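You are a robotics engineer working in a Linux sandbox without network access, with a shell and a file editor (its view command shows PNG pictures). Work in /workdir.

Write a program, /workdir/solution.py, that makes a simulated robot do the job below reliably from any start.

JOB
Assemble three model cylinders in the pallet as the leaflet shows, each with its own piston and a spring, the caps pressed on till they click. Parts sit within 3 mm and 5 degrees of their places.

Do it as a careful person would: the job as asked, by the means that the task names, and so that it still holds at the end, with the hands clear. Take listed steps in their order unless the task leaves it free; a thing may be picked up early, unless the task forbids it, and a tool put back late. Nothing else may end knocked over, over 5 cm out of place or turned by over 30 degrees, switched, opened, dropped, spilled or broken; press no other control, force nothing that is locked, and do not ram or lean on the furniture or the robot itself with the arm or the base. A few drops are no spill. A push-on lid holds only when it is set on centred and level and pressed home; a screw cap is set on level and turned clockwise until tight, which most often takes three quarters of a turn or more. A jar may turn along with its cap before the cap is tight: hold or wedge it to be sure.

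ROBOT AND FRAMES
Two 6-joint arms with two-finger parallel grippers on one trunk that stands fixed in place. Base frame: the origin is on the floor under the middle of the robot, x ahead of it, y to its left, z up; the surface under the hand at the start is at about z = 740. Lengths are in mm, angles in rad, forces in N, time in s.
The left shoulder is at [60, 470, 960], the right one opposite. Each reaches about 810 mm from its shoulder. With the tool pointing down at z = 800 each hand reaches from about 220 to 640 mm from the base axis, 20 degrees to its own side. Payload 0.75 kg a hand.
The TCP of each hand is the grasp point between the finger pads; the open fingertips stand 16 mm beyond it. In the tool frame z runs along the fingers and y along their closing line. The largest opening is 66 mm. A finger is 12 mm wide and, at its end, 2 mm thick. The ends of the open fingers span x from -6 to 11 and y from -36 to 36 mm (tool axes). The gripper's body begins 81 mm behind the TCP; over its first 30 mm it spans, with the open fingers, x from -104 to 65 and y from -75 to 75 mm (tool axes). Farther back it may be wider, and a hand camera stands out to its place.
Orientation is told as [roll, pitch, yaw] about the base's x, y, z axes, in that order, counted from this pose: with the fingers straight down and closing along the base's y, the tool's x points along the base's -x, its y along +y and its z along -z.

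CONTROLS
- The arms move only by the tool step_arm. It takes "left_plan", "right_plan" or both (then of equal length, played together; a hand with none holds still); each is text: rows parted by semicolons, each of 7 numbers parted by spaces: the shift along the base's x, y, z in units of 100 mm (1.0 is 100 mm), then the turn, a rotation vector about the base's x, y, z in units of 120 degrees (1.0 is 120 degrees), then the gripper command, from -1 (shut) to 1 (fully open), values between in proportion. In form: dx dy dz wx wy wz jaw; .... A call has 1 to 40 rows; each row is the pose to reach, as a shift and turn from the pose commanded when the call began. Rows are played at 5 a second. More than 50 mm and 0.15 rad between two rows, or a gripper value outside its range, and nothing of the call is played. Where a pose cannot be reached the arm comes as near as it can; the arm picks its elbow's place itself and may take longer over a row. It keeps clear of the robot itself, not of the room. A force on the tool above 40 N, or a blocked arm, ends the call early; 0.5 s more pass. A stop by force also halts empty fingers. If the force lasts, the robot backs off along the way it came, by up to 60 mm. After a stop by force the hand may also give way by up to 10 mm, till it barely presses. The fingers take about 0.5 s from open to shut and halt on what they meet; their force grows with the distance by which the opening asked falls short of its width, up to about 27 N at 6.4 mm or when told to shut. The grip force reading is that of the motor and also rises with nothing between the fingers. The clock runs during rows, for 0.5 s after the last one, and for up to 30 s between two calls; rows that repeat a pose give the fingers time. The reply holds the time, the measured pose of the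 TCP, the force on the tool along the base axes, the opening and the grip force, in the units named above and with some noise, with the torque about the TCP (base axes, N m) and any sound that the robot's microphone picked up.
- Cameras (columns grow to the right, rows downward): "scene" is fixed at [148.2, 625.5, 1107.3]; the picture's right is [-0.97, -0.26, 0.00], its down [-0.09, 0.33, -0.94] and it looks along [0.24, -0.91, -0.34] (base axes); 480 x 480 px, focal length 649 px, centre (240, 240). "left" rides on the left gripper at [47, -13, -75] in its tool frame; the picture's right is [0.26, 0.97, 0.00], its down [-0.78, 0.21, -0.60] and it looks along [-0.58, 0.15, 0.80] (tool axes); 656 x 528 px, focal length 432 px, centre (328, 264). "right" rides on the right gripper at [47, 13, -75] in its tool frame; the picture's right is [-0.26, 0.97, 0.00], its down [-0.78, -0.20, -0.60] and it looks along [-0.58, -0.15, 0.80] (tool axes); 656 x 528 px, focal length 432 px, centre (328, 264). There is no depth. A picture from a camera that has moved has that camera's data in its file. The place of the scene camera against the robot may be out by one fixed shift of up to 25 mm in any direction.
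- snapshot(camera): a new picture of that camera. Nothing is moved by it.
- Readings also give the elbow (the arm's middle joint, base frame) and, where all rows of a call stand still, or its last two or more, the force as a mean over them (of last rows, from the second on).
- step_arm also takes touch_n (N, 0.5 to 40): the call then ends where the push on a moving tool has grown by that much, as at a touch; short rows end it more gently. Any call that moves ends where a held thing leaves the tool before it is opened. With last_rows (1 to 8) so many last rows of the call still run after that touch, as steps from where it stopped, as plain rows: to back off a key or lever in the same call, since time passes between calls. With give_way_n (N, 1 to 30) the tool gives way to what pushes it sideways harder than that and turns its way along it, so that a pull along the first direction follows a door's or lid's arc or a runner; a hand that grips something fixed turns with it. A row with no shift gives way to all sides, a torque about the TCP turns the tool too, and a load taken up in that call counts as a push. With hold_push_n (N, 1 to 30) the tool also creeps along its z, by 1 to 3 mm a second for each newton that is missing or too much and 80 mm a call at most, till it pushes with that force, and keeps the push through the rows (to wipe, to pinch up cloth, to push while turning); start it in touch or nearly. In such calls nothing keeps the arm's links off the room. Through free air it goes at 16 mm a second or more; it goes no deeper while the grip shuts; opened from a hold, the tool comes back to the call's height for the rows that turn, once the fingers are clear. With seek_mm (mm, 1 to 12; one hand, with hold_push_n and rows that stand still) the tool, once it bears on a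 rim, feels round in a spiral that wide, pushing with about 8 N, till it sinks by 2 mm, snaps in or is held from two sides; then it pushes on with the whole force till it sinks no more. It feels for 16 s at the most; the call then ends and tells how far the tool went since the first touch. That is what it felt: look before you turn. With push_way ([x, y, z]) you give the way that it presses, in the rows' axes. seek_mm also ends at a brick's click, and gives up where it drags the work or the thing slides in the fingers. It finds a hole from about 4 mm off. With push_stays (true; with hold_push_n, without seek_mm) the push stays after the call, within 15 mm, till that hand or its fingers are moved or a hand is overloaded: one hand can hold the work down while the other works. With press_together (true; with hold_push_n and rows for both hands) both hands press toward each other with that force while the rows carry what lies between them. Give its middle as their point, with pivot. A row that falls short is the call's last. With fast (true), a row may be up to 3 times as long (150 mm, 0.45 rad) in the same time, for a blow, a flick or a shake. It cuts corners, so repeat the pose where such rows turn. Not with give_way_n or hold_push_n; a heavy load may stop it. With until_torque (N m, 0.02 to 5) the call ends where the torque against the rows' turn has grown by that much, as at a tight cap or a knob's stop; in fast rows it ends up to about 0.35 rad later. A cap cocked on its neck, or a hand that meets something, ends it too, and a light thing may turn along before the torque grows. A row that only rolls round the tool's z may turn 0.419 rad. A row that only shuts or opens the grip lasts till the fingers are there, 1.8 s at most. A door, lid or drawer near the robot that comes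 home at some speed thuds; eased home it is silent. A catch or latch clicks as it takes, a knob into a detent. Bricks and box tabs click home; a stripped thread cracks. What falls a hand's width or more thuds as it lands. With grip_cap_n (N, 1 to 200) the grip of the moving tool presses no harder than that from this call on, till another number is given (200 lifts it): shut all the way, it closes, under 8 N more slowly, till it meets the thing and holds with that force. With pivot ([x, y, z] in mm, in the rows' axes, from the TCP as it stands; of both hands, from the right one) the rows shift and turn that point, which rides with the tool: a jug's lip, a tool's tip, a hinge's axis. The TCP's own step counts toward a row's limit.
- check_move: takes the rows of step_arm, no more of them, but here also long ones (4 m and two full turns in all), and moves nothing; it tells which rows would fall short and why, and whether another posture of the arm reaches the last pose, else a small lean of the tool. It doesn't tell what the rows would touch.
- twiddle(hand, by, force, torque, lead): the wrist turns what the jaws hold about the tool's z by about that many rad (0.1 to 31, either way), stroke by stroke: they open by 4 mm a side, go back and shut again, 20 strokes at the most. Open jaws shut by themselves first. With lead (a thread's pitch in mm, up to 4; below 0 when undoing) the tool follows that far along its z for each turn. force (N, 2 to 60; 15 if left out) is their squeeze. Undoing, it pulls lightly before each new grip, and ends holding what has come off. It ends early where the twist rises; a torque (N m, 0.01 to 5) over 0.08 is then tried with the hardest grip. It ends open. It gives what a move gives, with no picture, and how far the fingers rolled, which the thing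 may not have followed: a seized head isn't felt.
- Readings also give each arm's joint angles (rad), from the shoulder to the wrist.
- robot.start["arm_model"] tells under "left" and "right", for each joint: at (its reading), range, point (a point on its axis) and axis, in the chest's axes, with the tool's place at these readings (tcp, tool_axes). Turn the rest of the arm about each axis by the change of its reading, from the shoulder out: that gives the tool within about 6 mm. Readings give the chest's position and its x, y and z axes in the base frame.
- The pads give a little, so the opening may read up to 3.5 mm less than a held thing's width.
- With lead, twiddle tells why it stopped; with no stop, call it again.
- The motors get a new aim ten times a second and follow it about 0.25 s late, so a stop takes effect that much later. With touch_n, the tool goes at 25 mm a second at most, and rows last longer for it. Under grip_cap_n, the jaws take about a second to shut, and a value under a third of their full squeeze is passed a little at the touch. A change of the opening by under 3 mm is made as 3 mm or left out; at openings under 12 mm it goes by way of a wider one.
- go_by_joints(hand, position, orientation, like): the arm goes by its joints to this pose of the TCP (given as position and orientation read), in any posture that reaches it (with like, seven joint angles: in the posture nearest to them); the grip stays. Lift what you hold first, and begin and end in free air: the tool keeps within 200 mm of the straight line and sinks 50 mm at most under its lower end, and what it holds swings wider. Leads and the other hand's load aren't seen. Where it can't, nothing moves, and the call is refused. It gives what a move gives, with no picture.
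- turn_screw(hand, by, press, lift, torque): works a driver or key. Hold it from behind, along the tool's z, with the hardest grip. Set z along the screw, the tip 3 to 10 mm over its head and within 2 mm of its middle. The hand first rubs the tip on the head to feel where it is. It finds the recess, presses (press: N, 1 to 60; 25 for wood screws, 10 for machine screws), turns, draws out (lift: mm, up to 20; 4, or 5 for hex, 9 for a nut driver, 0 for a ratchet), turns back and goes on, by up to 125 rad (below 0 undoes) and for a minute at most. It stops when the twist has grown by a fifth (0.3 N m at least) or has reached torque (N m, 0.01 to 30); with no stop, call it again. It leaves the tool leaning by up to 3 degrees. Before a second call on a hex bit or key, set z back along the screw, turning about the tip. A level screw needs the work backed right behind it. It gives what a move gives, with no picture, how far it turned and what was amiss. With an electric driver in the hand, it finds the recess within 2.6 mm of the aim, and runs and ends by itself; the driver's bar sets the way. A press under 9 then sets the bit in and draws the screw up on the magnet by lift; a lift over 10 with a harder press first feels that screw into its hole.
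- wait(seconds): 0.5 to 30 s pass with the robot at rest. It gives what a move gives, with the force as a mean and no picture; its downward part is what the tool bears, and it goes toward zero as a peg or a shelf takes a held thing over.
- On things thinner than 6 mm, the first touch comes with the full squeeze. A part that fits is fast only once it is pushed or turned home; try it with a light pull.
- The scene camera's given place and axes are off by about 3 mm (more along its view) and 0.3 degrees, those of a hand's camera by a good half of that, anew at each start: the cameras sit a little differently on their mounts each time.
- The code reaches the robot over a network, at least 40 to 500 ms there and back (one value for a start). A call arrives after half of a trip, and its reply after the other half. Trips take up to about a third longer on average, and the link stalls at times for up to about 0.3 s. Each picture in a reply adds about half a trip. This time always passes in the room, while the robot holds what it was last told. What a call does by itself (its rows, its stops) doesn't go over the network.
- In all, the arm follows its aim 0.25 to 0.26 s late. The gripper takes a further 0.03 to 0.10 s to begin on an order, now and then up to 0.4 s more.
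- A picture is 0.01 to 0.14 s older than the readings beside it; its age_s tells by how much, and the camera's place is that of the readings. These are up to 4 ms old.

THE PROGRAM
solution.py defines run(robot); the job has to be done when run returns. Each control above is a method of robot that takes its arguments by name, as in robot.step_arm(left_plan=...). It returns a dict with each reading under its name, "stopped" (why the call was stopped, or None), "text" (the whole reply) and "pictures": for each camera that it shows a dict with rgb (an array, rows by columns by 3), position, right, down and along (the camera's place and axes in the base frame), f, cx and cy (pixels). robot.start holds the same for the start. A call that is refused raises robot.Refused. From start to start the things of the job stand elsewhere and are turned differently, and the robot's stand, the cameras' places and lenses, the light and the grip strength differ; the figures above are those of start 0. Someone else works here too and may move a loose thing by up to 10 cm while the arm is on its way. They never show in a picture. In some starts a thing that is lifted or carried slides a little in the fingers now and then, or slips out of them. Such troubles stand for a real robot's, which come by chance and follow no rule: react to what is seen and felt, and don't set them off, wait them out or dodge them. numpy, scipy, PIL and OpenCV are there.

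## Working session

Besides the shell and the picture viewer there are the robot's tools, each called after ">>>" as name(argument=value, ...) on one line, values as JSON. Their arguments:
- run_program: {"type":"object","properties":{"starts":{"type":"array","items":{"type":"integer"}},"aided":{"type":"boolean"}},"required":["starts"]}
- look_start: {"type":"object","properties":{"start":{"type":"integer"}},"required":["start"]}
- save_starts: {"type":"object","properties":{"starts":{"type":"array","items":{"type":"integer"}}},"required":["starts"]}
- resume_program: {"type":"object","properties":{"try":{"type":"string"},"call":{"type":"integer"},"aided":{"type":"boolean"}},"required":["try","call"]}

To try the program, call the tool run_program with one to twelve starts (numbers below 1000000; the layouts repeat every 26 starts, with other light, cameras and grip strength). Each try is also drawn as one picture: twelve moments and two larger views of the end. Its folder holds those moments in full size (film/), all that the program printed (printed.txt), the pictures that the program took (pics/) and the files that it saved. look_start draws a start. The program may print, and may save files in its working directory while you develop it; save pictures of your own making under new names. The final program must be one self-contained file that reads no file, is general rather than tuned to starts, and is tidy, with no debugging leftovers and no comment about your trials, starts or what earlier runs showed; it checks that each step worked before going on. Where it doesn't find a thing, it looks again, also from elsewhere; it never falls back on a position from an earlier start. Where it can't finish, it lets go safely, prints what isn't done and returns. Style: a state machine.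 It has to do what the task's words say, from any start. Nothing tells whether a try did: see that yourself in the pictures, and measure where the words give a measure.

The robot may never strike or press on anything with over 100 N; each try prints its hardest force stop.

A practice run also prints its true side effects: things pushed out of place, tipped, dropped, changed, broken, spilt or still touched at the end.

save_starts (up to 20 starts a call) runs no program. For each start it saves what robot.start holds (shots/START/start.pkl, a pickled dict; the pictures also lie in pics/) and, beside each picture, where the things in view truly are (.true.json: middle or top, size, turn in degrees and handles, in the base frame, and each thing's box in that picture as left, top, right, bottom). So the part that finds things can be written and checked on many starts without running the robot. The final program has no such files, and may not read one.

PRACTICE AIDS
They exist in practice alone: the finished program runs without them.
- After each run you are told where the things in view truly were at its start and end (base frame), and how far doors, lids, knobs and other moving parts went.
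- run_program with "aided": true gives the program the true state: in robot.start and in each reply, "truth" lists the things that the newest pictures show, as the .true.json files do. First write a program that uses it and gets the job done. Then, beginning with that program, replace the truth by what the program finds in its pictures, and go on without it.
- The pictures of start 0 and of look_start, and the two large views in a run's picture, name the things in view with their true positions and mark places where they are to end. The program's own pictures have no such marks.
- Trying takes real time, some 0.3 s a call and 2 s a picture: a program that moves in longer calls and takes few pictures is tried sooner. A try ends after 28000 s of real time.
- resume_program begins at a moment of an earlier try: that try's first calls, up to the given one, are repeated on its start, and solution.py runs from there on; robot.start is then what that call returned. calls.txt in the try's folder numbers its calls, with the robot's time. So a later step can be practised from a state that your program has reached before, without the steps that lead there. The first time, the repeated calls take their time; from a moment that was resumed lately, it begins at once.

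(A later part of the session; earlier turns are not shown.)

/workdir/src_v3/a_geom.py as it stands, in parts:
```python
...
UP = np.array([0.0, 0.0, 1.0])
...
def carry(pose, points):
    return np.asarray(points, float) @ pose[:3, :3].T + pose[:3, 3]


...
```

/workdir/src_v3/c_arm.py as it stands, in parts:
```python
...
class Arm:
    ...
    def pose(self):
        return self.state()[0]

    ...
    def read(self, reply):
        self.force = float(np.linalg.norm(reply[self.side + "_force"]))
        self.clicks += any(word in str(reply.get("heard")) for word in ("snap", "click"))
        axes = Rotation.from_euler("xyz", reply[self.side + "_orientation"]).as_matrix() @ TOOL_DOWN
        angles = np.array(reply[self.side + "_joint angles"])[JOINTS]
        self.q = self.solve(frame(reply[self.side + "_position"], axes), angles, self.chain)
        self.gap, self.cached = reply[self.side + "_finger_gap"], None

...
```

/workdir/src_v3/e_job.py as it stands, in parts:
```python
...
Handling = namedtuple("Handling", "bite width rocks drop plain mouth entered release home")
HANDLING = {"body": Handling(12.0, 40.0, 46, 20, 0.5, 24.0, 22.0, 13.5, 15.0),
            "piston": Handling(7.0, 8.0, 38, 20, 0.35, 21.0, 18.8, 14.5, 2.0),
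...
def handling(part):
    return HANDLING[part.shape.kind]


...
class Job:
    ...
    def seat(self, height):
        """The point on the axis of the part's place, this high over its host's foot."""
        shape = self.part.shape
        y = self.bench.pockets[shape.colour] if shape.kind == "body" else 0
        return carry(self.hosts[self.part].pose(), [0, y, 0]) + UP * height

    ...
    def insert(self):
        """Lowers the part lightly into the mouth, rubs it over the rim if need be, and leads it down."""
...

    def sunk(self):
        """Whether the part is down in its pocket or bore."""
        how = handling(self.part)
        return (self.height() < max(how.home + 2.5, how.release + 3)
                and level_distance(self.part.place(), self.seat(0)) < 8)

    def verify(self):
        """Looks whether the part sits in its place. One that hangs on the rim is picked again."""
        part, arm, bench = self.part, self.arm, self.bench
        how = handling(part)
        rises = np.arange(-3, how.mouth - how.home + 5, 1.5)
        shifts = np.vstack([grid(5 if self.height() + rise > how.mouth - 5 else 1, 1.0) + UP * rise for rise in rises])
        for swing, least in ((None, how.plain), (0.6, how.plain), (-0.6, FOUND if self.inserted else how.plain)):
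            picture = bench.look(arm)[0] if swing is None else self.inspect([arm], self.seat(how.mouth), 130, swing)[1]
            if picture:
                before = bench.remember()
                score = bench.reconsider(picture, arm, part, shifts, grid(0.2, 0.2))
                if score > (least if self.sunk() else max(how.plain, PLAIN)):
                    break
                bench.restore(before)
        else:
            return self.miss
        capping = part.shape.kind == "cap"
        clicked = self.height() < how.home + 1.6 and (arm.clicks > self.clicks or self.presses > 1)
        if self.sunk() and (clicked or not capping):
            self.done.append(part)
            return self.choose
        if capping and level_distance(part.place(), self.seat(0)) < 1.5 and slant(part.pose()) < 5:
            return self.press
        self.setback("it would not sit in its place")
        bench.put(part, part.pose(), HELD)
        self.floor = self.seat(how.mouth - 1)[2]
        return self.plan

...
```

```bash
cd /workdir && cat dev/ed.py; python3 - <<'E'
import sys; sys.path.insert(0,'dev')
p='src/e_job.py'; s=open(p).read()
old=s[s.index('    def sunk(self):'):s.index('    def verify(self):')]
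new='''    def sunk(self):
        """Whether the part's top is where it can be when the part is down in its pocket or bore."""
        how, length = handling(self.part), self.part.shape.height
        off = carry(self.part.pose(), UP * length) - self.seat(how.home + length)
        return -4 < off[2] < max(2.5, how.release + 3 - how.home) and np.hypot(*off[:2]) < 4.5

'''
s=s.replace(old,new).replace('Handling(12.0, 40.0, 46, 20, 0.5,','Handling(12.0, 40.0, 46, 20, 0.6,')
open(p,'w').write(s)
E
cat src/c_arm.py
```

```text
def edit(f,pairs):
    f=f if '/' in f else '/workdir/src/'+f
    s=open(f).read()
    for a,b in pairs:
        assert s.count(a)==1,(f,a,s.count(a))
        s=s.replace(a,b)
    open(f,'w').write(s)
def swap(f,start,end,new):
    f=f if '/' in f else '/workdir/src/'+f
    s=open(f).read(); assert s.count(start)==1,(start,s.count(start)); i=s.index(start); j=len(s) if end is None else s.index(end,i+1)
    open(f,'w').write(s[:i]+new+s[j:])


# ---------------------------------------------------------------- the arms

JOINTS = [0, 1, 3, 4, 5, 6]
STIFFNESS = np.array([60, 205, 245, 15, 100, 15]) * 1000.0      # of the joints, in N mm per rad
STICKING = np.array([0.9, 1.6, 1.8, 1.8, 2.6, 2.0]) / 1000      # what a shake leaves of friction
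PLAY = np.array([4, 13, -5.5, 4, 4, 5]) / 1000      # command that it takes to free a joint
WOBBLE = np.array([0.6] * 3 + [0.005] * 3)          # what no model of the arm's errors explains
METRIC = np.array([1, 1, 1, 200, 200, 200])
WIDE = 66.0


class Interrupted(Exception):
    """A move was ended early by the robot."""


def shake(first, last, waves):
    """Rows of joint offsets: waves whose height runs from first to last times PLAY."""
    rows = 6 * waves
    return np.outer(np.linspace(first, last, rows) * np.sin((np.arange(rows) + 0.5) * np.pi / 3), PLAY)


def between(first, second, part):
    return nudged(first, part * twist_between(first, second))


def tool_axes(heading, lean):
    """The fingers close along a level line and lean out toward the heading."""
    return turn(UP * heading) @ turn([0, -lean, 0]) @ TOOL_DOWN


class Droop:
    """A Kalman filter for how far the joints rest from their command.

    Its states: five weights that bear on the joints, a rest for each joint that holds
    only nearby, and the twist by which the remembered command is off.
    """
    NEARBY = np.array([0.7, 1, 1, 1.5, 1.5, 1.5]) / 1000

    def __init__(self):
        self.values = np.r_[0.021, 0.011, -0.007, np.zeros(8)]
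        self.cov = np.diag(np.r_[0.012, 0.008, [0.008] * 3, self.NEARBY, [8.0] * 3, [0.004] * 3] ** 2)
        self.last = np.zeros(6)

    @staticmethod
    def terms(pose, joints):
        wrist = (lever(-200 * pose[:3, 2]) @ joints)[2]
        loads = np.zeros((6, 5))
        loads[[1, 2], [0, 1]] = wrist[1:3] / (500, 300)
        loads[[1, 2, 4], [2, 3, 4]] = (joints[2] - wrist)[[1, 2, 4]] / 200
        return np.c_[loads, np.eye(6)]

    def at(self, pose, joints):
        return self.terms(pose, joints) @ self.values

    def lose_command(self):
        self.cov[11:, :] = self.cov[:, 11:] = 0
        self.cov[11:, 11:] = np.diag(np.square([8.0] * 3 + [0.02] * 3))

    def learn(self, q, pose, joints, lag):
        """Takes in a command less its reading; returns the twist that mends the command."""
        kept, near = np.exp(-np.linalg.norm(q - self.last) / 0.3), slice(5, 11)
        self.last = q
        self.values[near] *= kept
        self.cov[near, :] *= kept
        self.cov[:, near] *= kept
        self.cov[near, near] += (1 - kept ** 2) * np.diag(self.NEARBY ** 2)
        matrix = np.c_[self.terms(pose, joints), np.linalg.inv(joints)]
        link = self.cov @ matrix.T
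        gain = link @ np.linalg.inv(matrix @ link + np.diag(STICKING ** 2))
        change = gain @ (lag - self.at(pose, joints))
        self.values, self.cov = self.values + change[:11], self.cov - gain @ link.T
        return -change[11:]


class Arm:
    """One arm: its chain, the errors of its readings, and its moves between true poses."""

    def __init__(self, side, robot, world):
        self.side, self.robot, self.world = side, robot, world
        start = robot.start
        model = start["arm_model"][side]
        chest = frame(start["chest position"], squared(np.array(start["chest axes"]).T))
        self.home = np.array(model["at"])[JOINTS]
        self.limits = np.array(model["range"])[JOINTS]
        self.points = carry(chest, np.array(model["point"])[JOINTS])
        self.axes = unit(np.array(model["axis"])[JOINTS] @ chest[:3, :3].T)
        self.tool = chest @ frame(model["tcp"], squared(np.array(model["tool_axes"]).T))
        self.shoulder = self.points[1]
        # Joint offsets, bending under weight, the tool's and the shoulder's seats, wobble.
        spread = np.r_[0.03, 0.015, 0.02, 0.05, 0.03, 0.04, [0.01] * 3,
                       [1.5] * 3, [0.015] * 3, [3.0] * 3, [0.005] * 3, WOBBLE]
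        self.slot, self.error = world.enrol(self, spread), np.zeros(len(spread))
        self.q, self.cached, self.clicks = self.home, None, 0
        self.read(start)
        world.narrow(self.sensitivity(len(world.cov))[:3], 7.0)
        self.droop = Droop()
        self.command = frame(self.commanding(self.q)[:3, 3], TOOL_DOWN)
        self.mount = np.linalg.inv(self.chain(self.q)[0]) @ camera_pose(start["pictures"][side])
        self.mounted = False
        self.goal = self.last_look = self.pose()
        self.opening = WIDE

    def chain(self, q):
        """The tool's pose as the robot reckons it, and its twist per turn of each joint."""
        rotation, shift, axes, points = np.eye(3), np.zeros(3), [], []
        for axis, point, angle in zip(self.axes, self.points, q - self.home):
            axes.append(rotation @ axis)
            points.append(rotation @ point + shift)
            rotation = rotation @ turn(axis * angle)
            shift = points[-1] - rotation @ point
        pose = frame(shift, rotation) @ self.tool
        return pose, np.c_[np.cross(axes, pose[:3, 3] - points), axes].T

    def truly(self, q):
        """The tool's true pose at these readings, and its twist per unit of each error."""
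        pose, joints = self.chain(q + self.error[:6])
        pitching = joints[:, [1, 2, 4]]
        rest = np.hstack([pitching * pitching[2] / 400, both(pose[:3, :3]),
                          lever(pose[:3, 3] - self.shoulder), np.eye(6)])
        return nudged(pose, rest @ self.error[6:]), np.hstack([joints, rest])

    def solve(self, pose, q, model):
        """Joint readings that come nearest to the pose."""
        for _ in range(25):
            now, matrix = model(q)
            miss, matrix = twist_between(now, pose) * METRIC, matrix[:, :6] * METRIC[:, None]
            step = np.linalg.solve(matrix.T @ matrix + 4 * np.eye(6), matrix.T @ miss)
            size = np.abs(step).max()
            q = q + step * min(1.0, 0.4 / (size + 1e-9))
            q[2] = max(q[2], 0.1)
            if size < 2e-5:
                break
        return q

    def reaches(self, pose, bend=0.55):
        """Whether the arm gets there with its elbow and wrist bent by at least so much."""
        if np.linalg.norm(carry(pose, [0, 0, -200]) - self.shoulder) > 620:
            return False
        q = self.solve(pose, self.home, self.truly)
        miss = twist_between(self.truly(q)[0], pose) * METRIC
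        return bool(np.abs(miss).max() < 0.5 and q[2] > bend and q[4] > 0.8 * bend - 0.1
                    and (q > self.limits[:, 0] + 0.1).all() and (q < self.limits[:, 1] - 0.1).all())

    def detour(self, first, last):
        """A pose to pass on a wide turn, so that the wrist goes round the way that it can."""
        if np.linalg.norm(turn_between(first, last)) < 2.0:
            return []
        halfway = (self.q + self.solve(last, self.home, self.truly)) / 2
        return [frame((first + last)[:3, 3] / 2, self.truly(halfway)[0][:3, :3])]

    def bearing(self, place):
        return np.arctan2(place[1] - self.shoulder[1], place[0] - self.shoulder[0])

    def correct(self, change):
        self.error, self.cached = self.error + change, None

    def state(self):
        if self.cached is None:
            self.cached = self.truly(self.q)
        return self.cached

    def pose(self):
        return self.state()[0]

    def camera(self):
        return self.pose() @ self.mount

    def sensitivity(self, size):
        matrix = np.zeros((6, size))
        matrix[:, self.slot] = self.state()[1]
        return matrix

    def read(self, reply):
        self.force = float(np.linalg.norm(reply[self.side + "_force"]))
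        self.clicks += any(word in str(reply.get("heard")) for word in ("snap", "click"))
        axes = Rotation.from_euler("xyz", reply[self.side + "_orientation"]).as_matrix() @ TOOL_DOWN
        angles = np.array(reply[self.side + "_joint angles"])[JOINTS]
        self.q = self.solve(frame(reply[self.side + "_position"], axes), angles, self.chain)
        self.gap, self.cached = reply[self.side + "_finger_gap"], None

    def snapshot(self):
        shot = self.robot.snapshot(camera=self.side)["pictures"][self.side]
        moved = np.linalg.norm(twist_between(self.last_look, self.pose()) * METRIC)
        self.world.fade(self, self.slot[-6:], self.error[-6:], WOBBLE, 0.97 * np.exp(-moved / 90))
        self.last_look = self.pose()
        picture = Picture(shot)
        if not self.mounted and self.opening == WIDE:
            mount = picture.fit_mount(self.mount, self.gap)
            if mount is not None:
                self.mount, self.mounted = mount, True
        picture.hide_fingers(self.mount, self.gap)
        return picture

    def commanding(self, q):
        """The command under which the joints rest at these readings."""
        return self.chain(q + self.droop.at(*self.chain(q)))[0]

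    def take_bearings(self):
        """Starts afresh from where the arm is, when it has not done as it was told."""
        self.command, self.goal = self.commanding(self.q), self.pose()
        self.droop.lose_command()

    def play(self, path):
        """Commands a list of joint readings, row by row."""
        self.send([self.commanding(q) for q in path])

    def send(self, commands):
        poses = [self.command]
        for last in commands:
            first = poses[-1]
            twist = twist_between(first, last)
            count = int(max(np.linalg.norm(twist[:3]) / 45, np.linalg.norm(twist[3:]) / 0.14)) + 1
            poses += [between(first, last, k / count) for k in range(1, count + 1)]
        scale, jaw = np.array([100] * 3 + [np.radians(120)] * 3), 2 * self.opening / WIDE - 1
        for first in range(1, len(poses), 40):
            batch = poses[first:first + 40]
            rows = [np.r_[twist_between(self.command, pose) / scale, jaw] for pose in batch]
            plan = "; ".join(" ".join("%.6f" % value for value in row) for row in rows)
            try:
                reply = self.robot.step_arm(**{self.side + "_plan": plan})
            except self.robot.Refused as refusal:
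                self.goal = self.pose()
                raise Interrupted(refusal) from refusal
            self.read(reply)
            self.command = batch[-1]
            if reply["stopped"]:
                self.take_bearings()
                raise Interrupted(reply["stopped"])

    def joints_along(self, poses):
        path = [self.q]
        for pose in poses:
            path.append(self.solve(pose, path[-1], self.truly))
        return np.array(path[1:])

    def travel(self, *stops, stride=28.0):
        """Goes through the poses along straight lines, with a lead for the joints' friction."""
        poses = [self.goal]
        for stop in stops:
            first = poses[-1]
            count = int(1.5 * np.linalg.norm(twist_between(first, stop) * METRIC) / stride) + 2
            parts = np.arange(1, count + 1) / count
            poses += [between(first, stop, part * part * (3 - 2 * part)) for part in parts]
        path = self.joints_along(poses)
        lead = 0.85 * np.abs(PLAY) * np.clip(np.diff(path, axis=0) / 0.0006, -1, 1)
        self.goal = stops[-1]
        self.play([*(path[1:] + lead), path[-1] + lead[-1], path[-1]])
        if np.linalg.norm(twist_between(self.goal, self.pose()) * METRIC) > 30:
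            self.take_bearings()

    def settle(self, pose, swing=1.7):
        """Comes to rest on a nearby pose in free air, and learns how the command is off."""
        q = self.joints_along([pose])[0]
        self.goal = pose
        self.play([*(q + shake(swing, 0.3, 5)), q])
        lag = self.solve(self.command, self.q, self.chain) - self.q
        self.command = nudged(self.command, self.droop.learn(self.q, *self.chain(self.q), lag))

    def ease(self, pose, swing=1.15):
        """Goes slowly to a nearby pose, shaking just enough to keep the joints free."""
        waves = int(np.clip(np.linalg.norm(twist_between(self.goal, pose)[:3]) / 5, 2, 4))
        offsets = np.r_[shake(swing, swing, waves), shake(swing, 0.4, 2), np.zeros((1, 6))]
        parts = np.minimum(np.arange(1, len(offsets) + 1) / (6 * waves), 1)
        path = self.joints_along([between(self.goal, pose, part) for part in parts])
        self.goal = pose
        self.play(path + offsets)

    def grip(self, opening):
        """Opens or shuts the fingers where the hand is."""
        self.opening = float(np.clip(opening, 0, WIDE))
        self.send([self.command] * 4)

    def push(self, force):
        """Bears down with the fingertips, by the joints' torques alone, so nothing slides."""
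        pose, joints = self.chain(self.q)
        torque = -force * (lever(pose[:3, :3] @ TOE) @ joints)[2]
        first, last = self.command, self.commanding(self.q + torque / STIFFNESS)
        self.send([between(first, last, part) for part in (0.2, 0.4, 0.6, 0.8, 1, 1, 1)])
        self.goal = self.pose()
```

```bash
cd /workdir && cat src/a_geom.py
```

```text
"""Assembles three model cylinders (body, piston, spring, cap) in the pallet.

The arms' readings are some degrees off and their joints stick, so:
  * every hand picture is fitted to the known outlines of the things in view, and a
    Kalman filter learns from that both where the things are and how the arms err;
  * every fine move ends in a fading shake of the joints, which frees them of friction.
Lengths are in mm, angles in rad unless a name or comment says otherwise.
"""
from collections import namedtuple
from itertools import product
from operator import itemgetter

import cv2
import numpy as np
from scipy.optimize import least_squares
from scipy.spatial.transform import Rotation

TABLE = 740.0
UP = np.array([0.0, 0.0, 1.0])
TOOL_DOWN = np.diag([-1.0, 1.0, -1.0])
SIDES = ("left", "right")


# ---------------------------------------------------------------- rigid motions

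def turn(vector):
    return cv2.Rodrigues(np.asarray(vector, float))[0]


def turn_between(first, second):
    return Rotation.from_matrix(second[:3, :3] @ first[:3, :3].T).as_rotvec()


def frame(position=(0, 0, 0), axes=np.eye(3)):
    pose = np.eye(4)
    pose[:3, :3], pose[:3, 3] = axes, position
    return pose


def squared(axes):
    u, _, v = np.linalg.svd(axes)
    return u @ v


def carry(pose, points):
    return np.asarray(points, float) @ pose[:3, :3].T + pose[:3, 3]


def carry_back(pose, points):
    return (np.asarray(points, float) - pose[:3, 3]) @ pose[:3, :3]


def placed(pose, curve):
    """The points and tangents of a curve that is given in a pose's frame."""
    return carry(pose, curve[:, :3]), curve[:, 3:6] @ pose[:3, :3].T


def nudged(pose, twist):
    """The pose shifted by twist[:3] and turned about its own origin by twist[3:]."""
    return frame(pose[:3, 3] + twist[:3], turn(twist[3:]) @ pose[:3, :3])


def shifted(pose, shift):
    return frame(pose[:3, 3] + shift, pose[:3, :3])


def raised(pose, height):
    return shifted(pose, UP * height)


def twist_between(first, second):
    return np.r_[second[:3, 3] - first[:3, 3], turn_between(first, second)]


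def lever(offset):
    """Restates a twist for a point that lies at this offset."""
    matrix = np.eye(6)
    matrix[:3, 3:] = np.cross(np.eye(3), offset).T
    return matrix


def both(axes):
    return np.kron(np.eye(2), axes)


def unit(vectors):
    return vectors / (np.linalg.norm(vectors, axis=-1, keepdims=True) + 1e-12)


def grid(reach, step):
    """Level shifts on a square grid."""
    steps = np.arange(-int(reach / step), int(reach / step) + 1) * step
    x, y = np.meshgrid(steps, steps)
    return np.c_[x.ravel(), y.ravel(), np.zeros(x.size)]


def level_distance(first, second):
    return float(np.linalg.norm((first - second)[:2]))


def slant(pose):
    """Degrees between a pose's z and the vertical."""
    return float(np.degrees(np.arccos(np.clip(pose[2, 2], -1, 1))))


# ---------------------------------------------------------------- shapes
# A shape gives its outline as seen from an eye (points, tangents and weights, in its own
# frame, which stands on the middle of its foot), a patch, its solid, and hulls and straight
# walls that hold all its edges. A weight below zero marks a point that tells only which way the
# edges near it run.

# Points of one colour, the share of them that should show it, and a gain for a faint outline.
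Patch = namedtuple("Patch", "points colour needed gain", defaults=(0.6, 1.0))


def ring(radius, z, step, weight=1.0, centre=(0, 0)):
    count = int(np.clip(2 * np.pi * radius / step, 10, 72))
    angle = np.arange(count) * 2 * np.pi / count
    cos, sin = np.cos(angle), np.sin(angle)
    return np.c_[centre[0] + radius * cos, centre[1] + radius * sin, np.full(count, z),
                 -sin, cos, np.zeros(count), np.full(count, weight)]


def line(start, end, step, weight=1.0):
    start, end = np.array(start, float), np.array(end, float)
    count = int(np.clip(np.linalg.norm(end - start) / step, 2, 40))
    part = (np.arange(count)[:, None] + 0.5) / count
    return np.c_[start + (end - start) * part, np.tile(unit(end - start), (count, 1)),
                 np.full(count, weight)]


def flanks(radius, low, high, eye, step, weight=1.0):
    bearing = np.arctan2(eye[1], eye[0])
    spread = np.arccos(min(1.0, radius / max(np.hypot(eye[0], eye[1]), 1e-6)))
    feet = [(radius * np.cos(a), radius * np.sin(a)) for a in (bearing - spread, bearing + spread)]
    return np.vstack([line((*foot, low), (*foot, high), step, weight) for foot in feet])


def rectangle(half_x, half_y, z, step, weight=1.0, centre=(0, 0)):
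    corners = [(centre[0] + a * half_x, centre[1] + b * half_y, z)
               for a, b in ((-1, -1), (1, -1), (1, 1), (-1, 1), (-1, -1))]
    return np.vstack([line(a, b, step, weight) for a, b in zip(corners, corners[1:])])


def sides(*boxes):
    """For each of four sides, its corners on all of the rectangles (half_x, half_y, z)."""
    corners = np.array([(-1, -1, 1), (1, -1, 1), (1, 1, 1), (-1, 1, 1), (-1, -1, 1)])
    return [np.vstack([corners[side:side + 2] * box for box in boxes]) for side in range(4)]


def facing(curve, eye):
    """Which points of an anticlockwise level curve have their outer side toward the eye."""
    outward = np.c_[curve[:, 4], -curve[:, 3]]
    return ((eye[:2] - curve[:, :2]) * outward).sum(1) > 0


class Round:
    """A turned part: rings (radius, z, weight) and tubes (inner, outer, low, high)."""
    yaws, walls, ends = (0.0,), [], [frame()]      # ends: the poses that map it onto itself

    def __init__(self, kind, colour, rings, tubes, face, core, rests):
        self.kind, self.colour, self.rings, self.tubes = kind, colour, rings, tubes
        self.rests = np.array(rests)    # the slants, in degrees, at which it rests on a flat
        self.radius = max(tube[1] for tube in tubes)
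        self.height = max(tube[3] for tube in tubes)
        self.middle, self.reach = UP * self.height / 2, np.hypot(self.radius, self.height)
        self.face, self.core = (np.vstack([ring(r, z, r / 2.5)[:, :3] for r, z in circles])
                                for circles in (face, core))
        self.hulls = [np.vstack([ring(outer, z, 6)[:, :3] for z in ends]) for _, outer, *ends in tubes]
        # Poses over a spot on the ground: as it is laid out, and as it may lie after a fall.
        self.stances = [frame(), frame(UP * Tray.POST)] if kind == "cap" else [frame()]
        self.tumbles = self.stances[1:]
        for tilt in np.radians([*rests, *(tilt for tilt in np.arange(22, 170, 22.5)
                                          if abs(tilt - self.rests).min() > 10)]):
            for azimuth in np.linspace(0, 2 * np.pi, 1 + int(19.5 * np.sin(tilt)), endpoint=False):
                axes = turn(UP * azimuth) @ turn([0, tilt, 0])
                self.tumbles.append(frame(np.r_[-axes[:2] @ self.middle, -self.lowest(axes[2, 2])], axes))

    def rise(self, eye):
        return unit(eye - self.middle)[2]

    def patch(self, eye):
        return Patch(self.face if self.rise(eye) > 0.5 else self.core, self.colour)

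    def lowest(self, rise):
        """The height of its lowest point over its foot's middle, if its axis rises by so much."""
        return min(z * rise - outer * np.sqrt(max(0.0, 1 - rise ** 2))
                   for _, outer, *ends in self.tubes for z in ends)

    def outline(self, eye, step):
        curves = [ring(r, z, step, weight) for r, z, weight in self.rings]
        return curves + [flanks(outer, low + 0.5, high - 0.5, eye, step)
                         for _, outer, low, high in self.tubes if high - low > 8]

    def solid(self, points, margin):
        radius, z = np.hypot(points[..., 0], points[..., 1]), points[..., 2]
        inside = np.zeros(z.shape, bool)
        for inner, outer, low, high in self.tubes:
            inside |= ((radius >= (inner - margin if inner else 0)) & (radius < outer + margin)
                       & (z > low - margin) & (z < high + margin))
        return inside

    def distance(self, points):
        radius, z = np.hypot(points[..., 0], points[..., 1]), points[..., 2]
        return np.min([np.maximum(np.maximum(radius - outer, inner - radius - 99 * (inner == 0)),
                                  np.maximum(z - high, low - z))
                       for inner, outer, low, high in self.tubes], axis=0)


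class Spring(Round):
    """Only the outermost edges of the wire are used, so the coils' turn doesn't matter."""
    COIL, WIRE = 7.3, 0.6
    ends = [frame(), frame(UP * 20, TOOL_DOWN)]

    def __init__(self):
        super().__init__("spring", "wire", [], [(6.7, 7.9, 0, 20)], [(self.COIL, 19.4)],
                         [(7, z) for z in (1, 7, 13, 19)], (0, 90))
        self.tumbles = [pose for pose in self.tumbles if slant(pose) < 50 or abs(slant(pose) - 90) < 1]

    def patch(self, eye):
        if self.rise(eye) > 0.7:
            return Patch(self.face, self.colour)
        return Patch(self.core, self.colour, 0.95 if np.linalg.norm(eye) > 130 else 0.6, 1.5)

    def outline(self, eye, step):
        curves, rise = [flanks(self.radius, 2, 18, eye, step, 0.7)], self.rise(eye)
        if abs(rise) < 0.7:
            coils = np.vstack([ring(self.COIL, z, step / 1.5, -1) for z in (4.5, 8.2, 11.8, 15.5)])
            curves.append(coils[coils[:, :2] @ unit(eye[:2]) > 0.8 * self.COIL])
        for z, near in ((self.WIRE, rise > 0), (self.height - self.WIRE, rise <= 0)):
            wire = ring(self.COIL, z, step / 1.5)
            across = unit(np.cross(wire[:, 3:6], eye - wire[:, :3]))
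            across *= np.sign((across[:, :2] * wire[:, :2]).sum(1))[:, None]
            outer, inner = wire.copy(), wire.copy()
            outer[:, :3] += self.WIRE * across
            inner[:, :3] -= self.WIRE * across
            toward = facing(wire, eye)
            curves += [outer[toward]] if near else [outer[~toward], inner]
        return curves

    def solid(self, points, margin):
        return super().solid(points, margin) & (margin > 0)


class Tray:
    kind, half, height, floor, reach = "tray", (74.7, 92.2), 12.0, 5.0, 120.0
    yaws, stances = np.radians(np.arange(-30, 31, 3)), [frame(UP * z) for z in (-14, 0, 14)]
    hulls, walls = [], sides((*half, 0), (*half, height), (half[0] - 4, half[1] - 4, floor))
    POST = 10.0     # the caps are laid out on posts of this height, the springs on low pins

    def __init__(self, colour):
        self.colour = colour
        self.posts = [(x, y, radius, self.floor + height) for y in (-55, 0, 55) if colour == "green"
                      for x, radius, height in ((33, 12, self.POST), (33, 4, 14), (-33, 6, 4))]

    def patch(self, eye):
        return Patch(rectangle(self.half[0] - 9, self.half[1] - 9, self.floor, 14)[:, :3], self.colour)

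    def outline(self, eye, step):
        rim = rectangle(*self.half, self.height, 1.5 * step)
        near = facing(rim, eye)
        foot = rim[near] * [1, 1, 0, 1, 1, 1, 0.3]
        return [rim[~near], foot]

    def solid(self, points, margin):
        x, y, z = np.abs(points[..., 0]), np.abs(points[..., 1]), points[..., 2]
        beyond = np.maximum(x - self.half[0], y - self.half[1])
        return (beyond < margin) & (beyond > -3) & (z < self.height + margin)

    def distance(self, points):
        beyond = (np.abs(points[..., :2]) - self.half).max(-1)
        return np.min([np.maximum(np.abs(beyond + 1.5) - 1.5, points[..., 2] - self.height)]
                      + [np.maximum(np.hypot(points[..., 0] - x, points[..., 1] - y) - radius, points[..., 2] - top)
                         for x, y, radius, top in self.posts], axis=0)

    def top(self, points):
        return self.floor * (np.abs(points[..., :2]) < self.half).all(-1)


class Pallet:
    kind, half, height, reach = "pallet", (50.0, 112.0), 24.0, 125.0
    block, base, floor = (36.0, 100.0), 10.0, 15.0
    pockets, mark_x = (64.0, 0.0, -64.0), -43.0
    yaws, stances = np.radians(np.arange(-21, 22, 3)), [frame()]
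    hulls = [ring(21.5, 24, 6, 1, (0, y))[:, :3] for y in pockets]
    walls = sides((*half, 0), (*half, base), (*block, height))

    def patch(self, eye):
        return Patch(np.zeros((0, 3)), None)

    def outline(self, eye, step):
        curves = [rectangle(*self.block, self.height, 1.5 * step, 0.7),
                  rectangle(*self.half, self.base, 1.5 * step, 0.5)]
        mouths = np.vstack([ring(21.45, self.height, step, 1, (0, y)) for y in self.pockets])
        throats = np.vstack([ring(20.4, self.height - 1, step, 0.7, (0, y)) for y in self.pockets])
        marks = np.vstack([rectangle(4, 15, self.base + 0.3, step, 1, (self.mark_x, y))
                           for y in self.pockets])
        return curves + [mouths, throats[~facing(throats, eye)], marks]

    def solid(self, points, margin):
        margin = min(margin, 0.0)
        x, y, z = np.abs(points[..., 0]), np.abs(points[..., 1]), points[..., 2]
        pocket = np.hypot(x, np.minimum(y, np.abs(y - self.pockets[0]))) < 20.9 - margin
        return ((x < self.block[0] + margin) & (y < self.block[1] + margin)
                & (z < self.height + margin) & ~(pocket & (z > self.floor)))

    def distance(self, points):
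        return np.minimum((np.abs(points) - (*self.block, self.height)).max(-1),
                          (np.abs(points) - (*self.half, self.base)).max(-1))

    def top(self, points):
        level = np.abs(points[..., :2])
        return np.where((level < self.block).all(-1), self.height, self.base * (level < self.half).all(-1))


def body(colour, bore):
    return Round("body", colour,
                 [(19.9, 24.8, 1), (15.5, 25, 0.7), (bore + 0.4, 20.5, 0.7), (19.9, 0.2, 0.7)],
                 [(15.2, 20, 0, 25), (bore, 19, 0, 21), (0, 19, 0, 2)],
                 [(17.7, 25)], [(14, 4), (14, 16)], (0, 90, 180))


def piston(colour, radius):
    return Round("piston", colour,
                 [(3.9, 18.9, 1), (radius, 2.9, 0.7), (radius, 0.2, 1)],
                 [(0, radius, 0, 3), (0, 4, 2, 19)],
                 [(2, 19), (radius - 1.5, 3)], [(1.5, 6), (1.5, 11), (1.5, 16), (radius - 3, 1.5)],
                 (0, 90 + np.degrees(np.arctan2(radius - 4, 16))))


def cap():
    return Round("cap", "cyan",
                 [(19.9, 8.9, 1), (4.2, 9, 0.7), (19.9, 4.1, 0.7), (14.9, 0.1, 1), (4.2, 0, 0.5)],
                 [(4.2, 20, 4, 9), (4.2, 15, 0, 5)], [(10, 9), (16, 9)], [(10, 4), (16, 6.5)], (0, 180))
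```

```bash
cd /workdir && cat dev/build.sh && dev/build.sh dev/hook.py && python3 -c "import ast;ast.parse(open('solution.py').read())" && wc -l solution.py
```

```text
#!/bin/bash
# build.sh [extra files]: solution.py = src + extras
cd /workdir && cat src/*.py "$@" > solution.py && python3 -c "import ast;ast.parse(open('solution.py').read())" && wc -l solution.py
2113 solution.py
2113 solution.py
```

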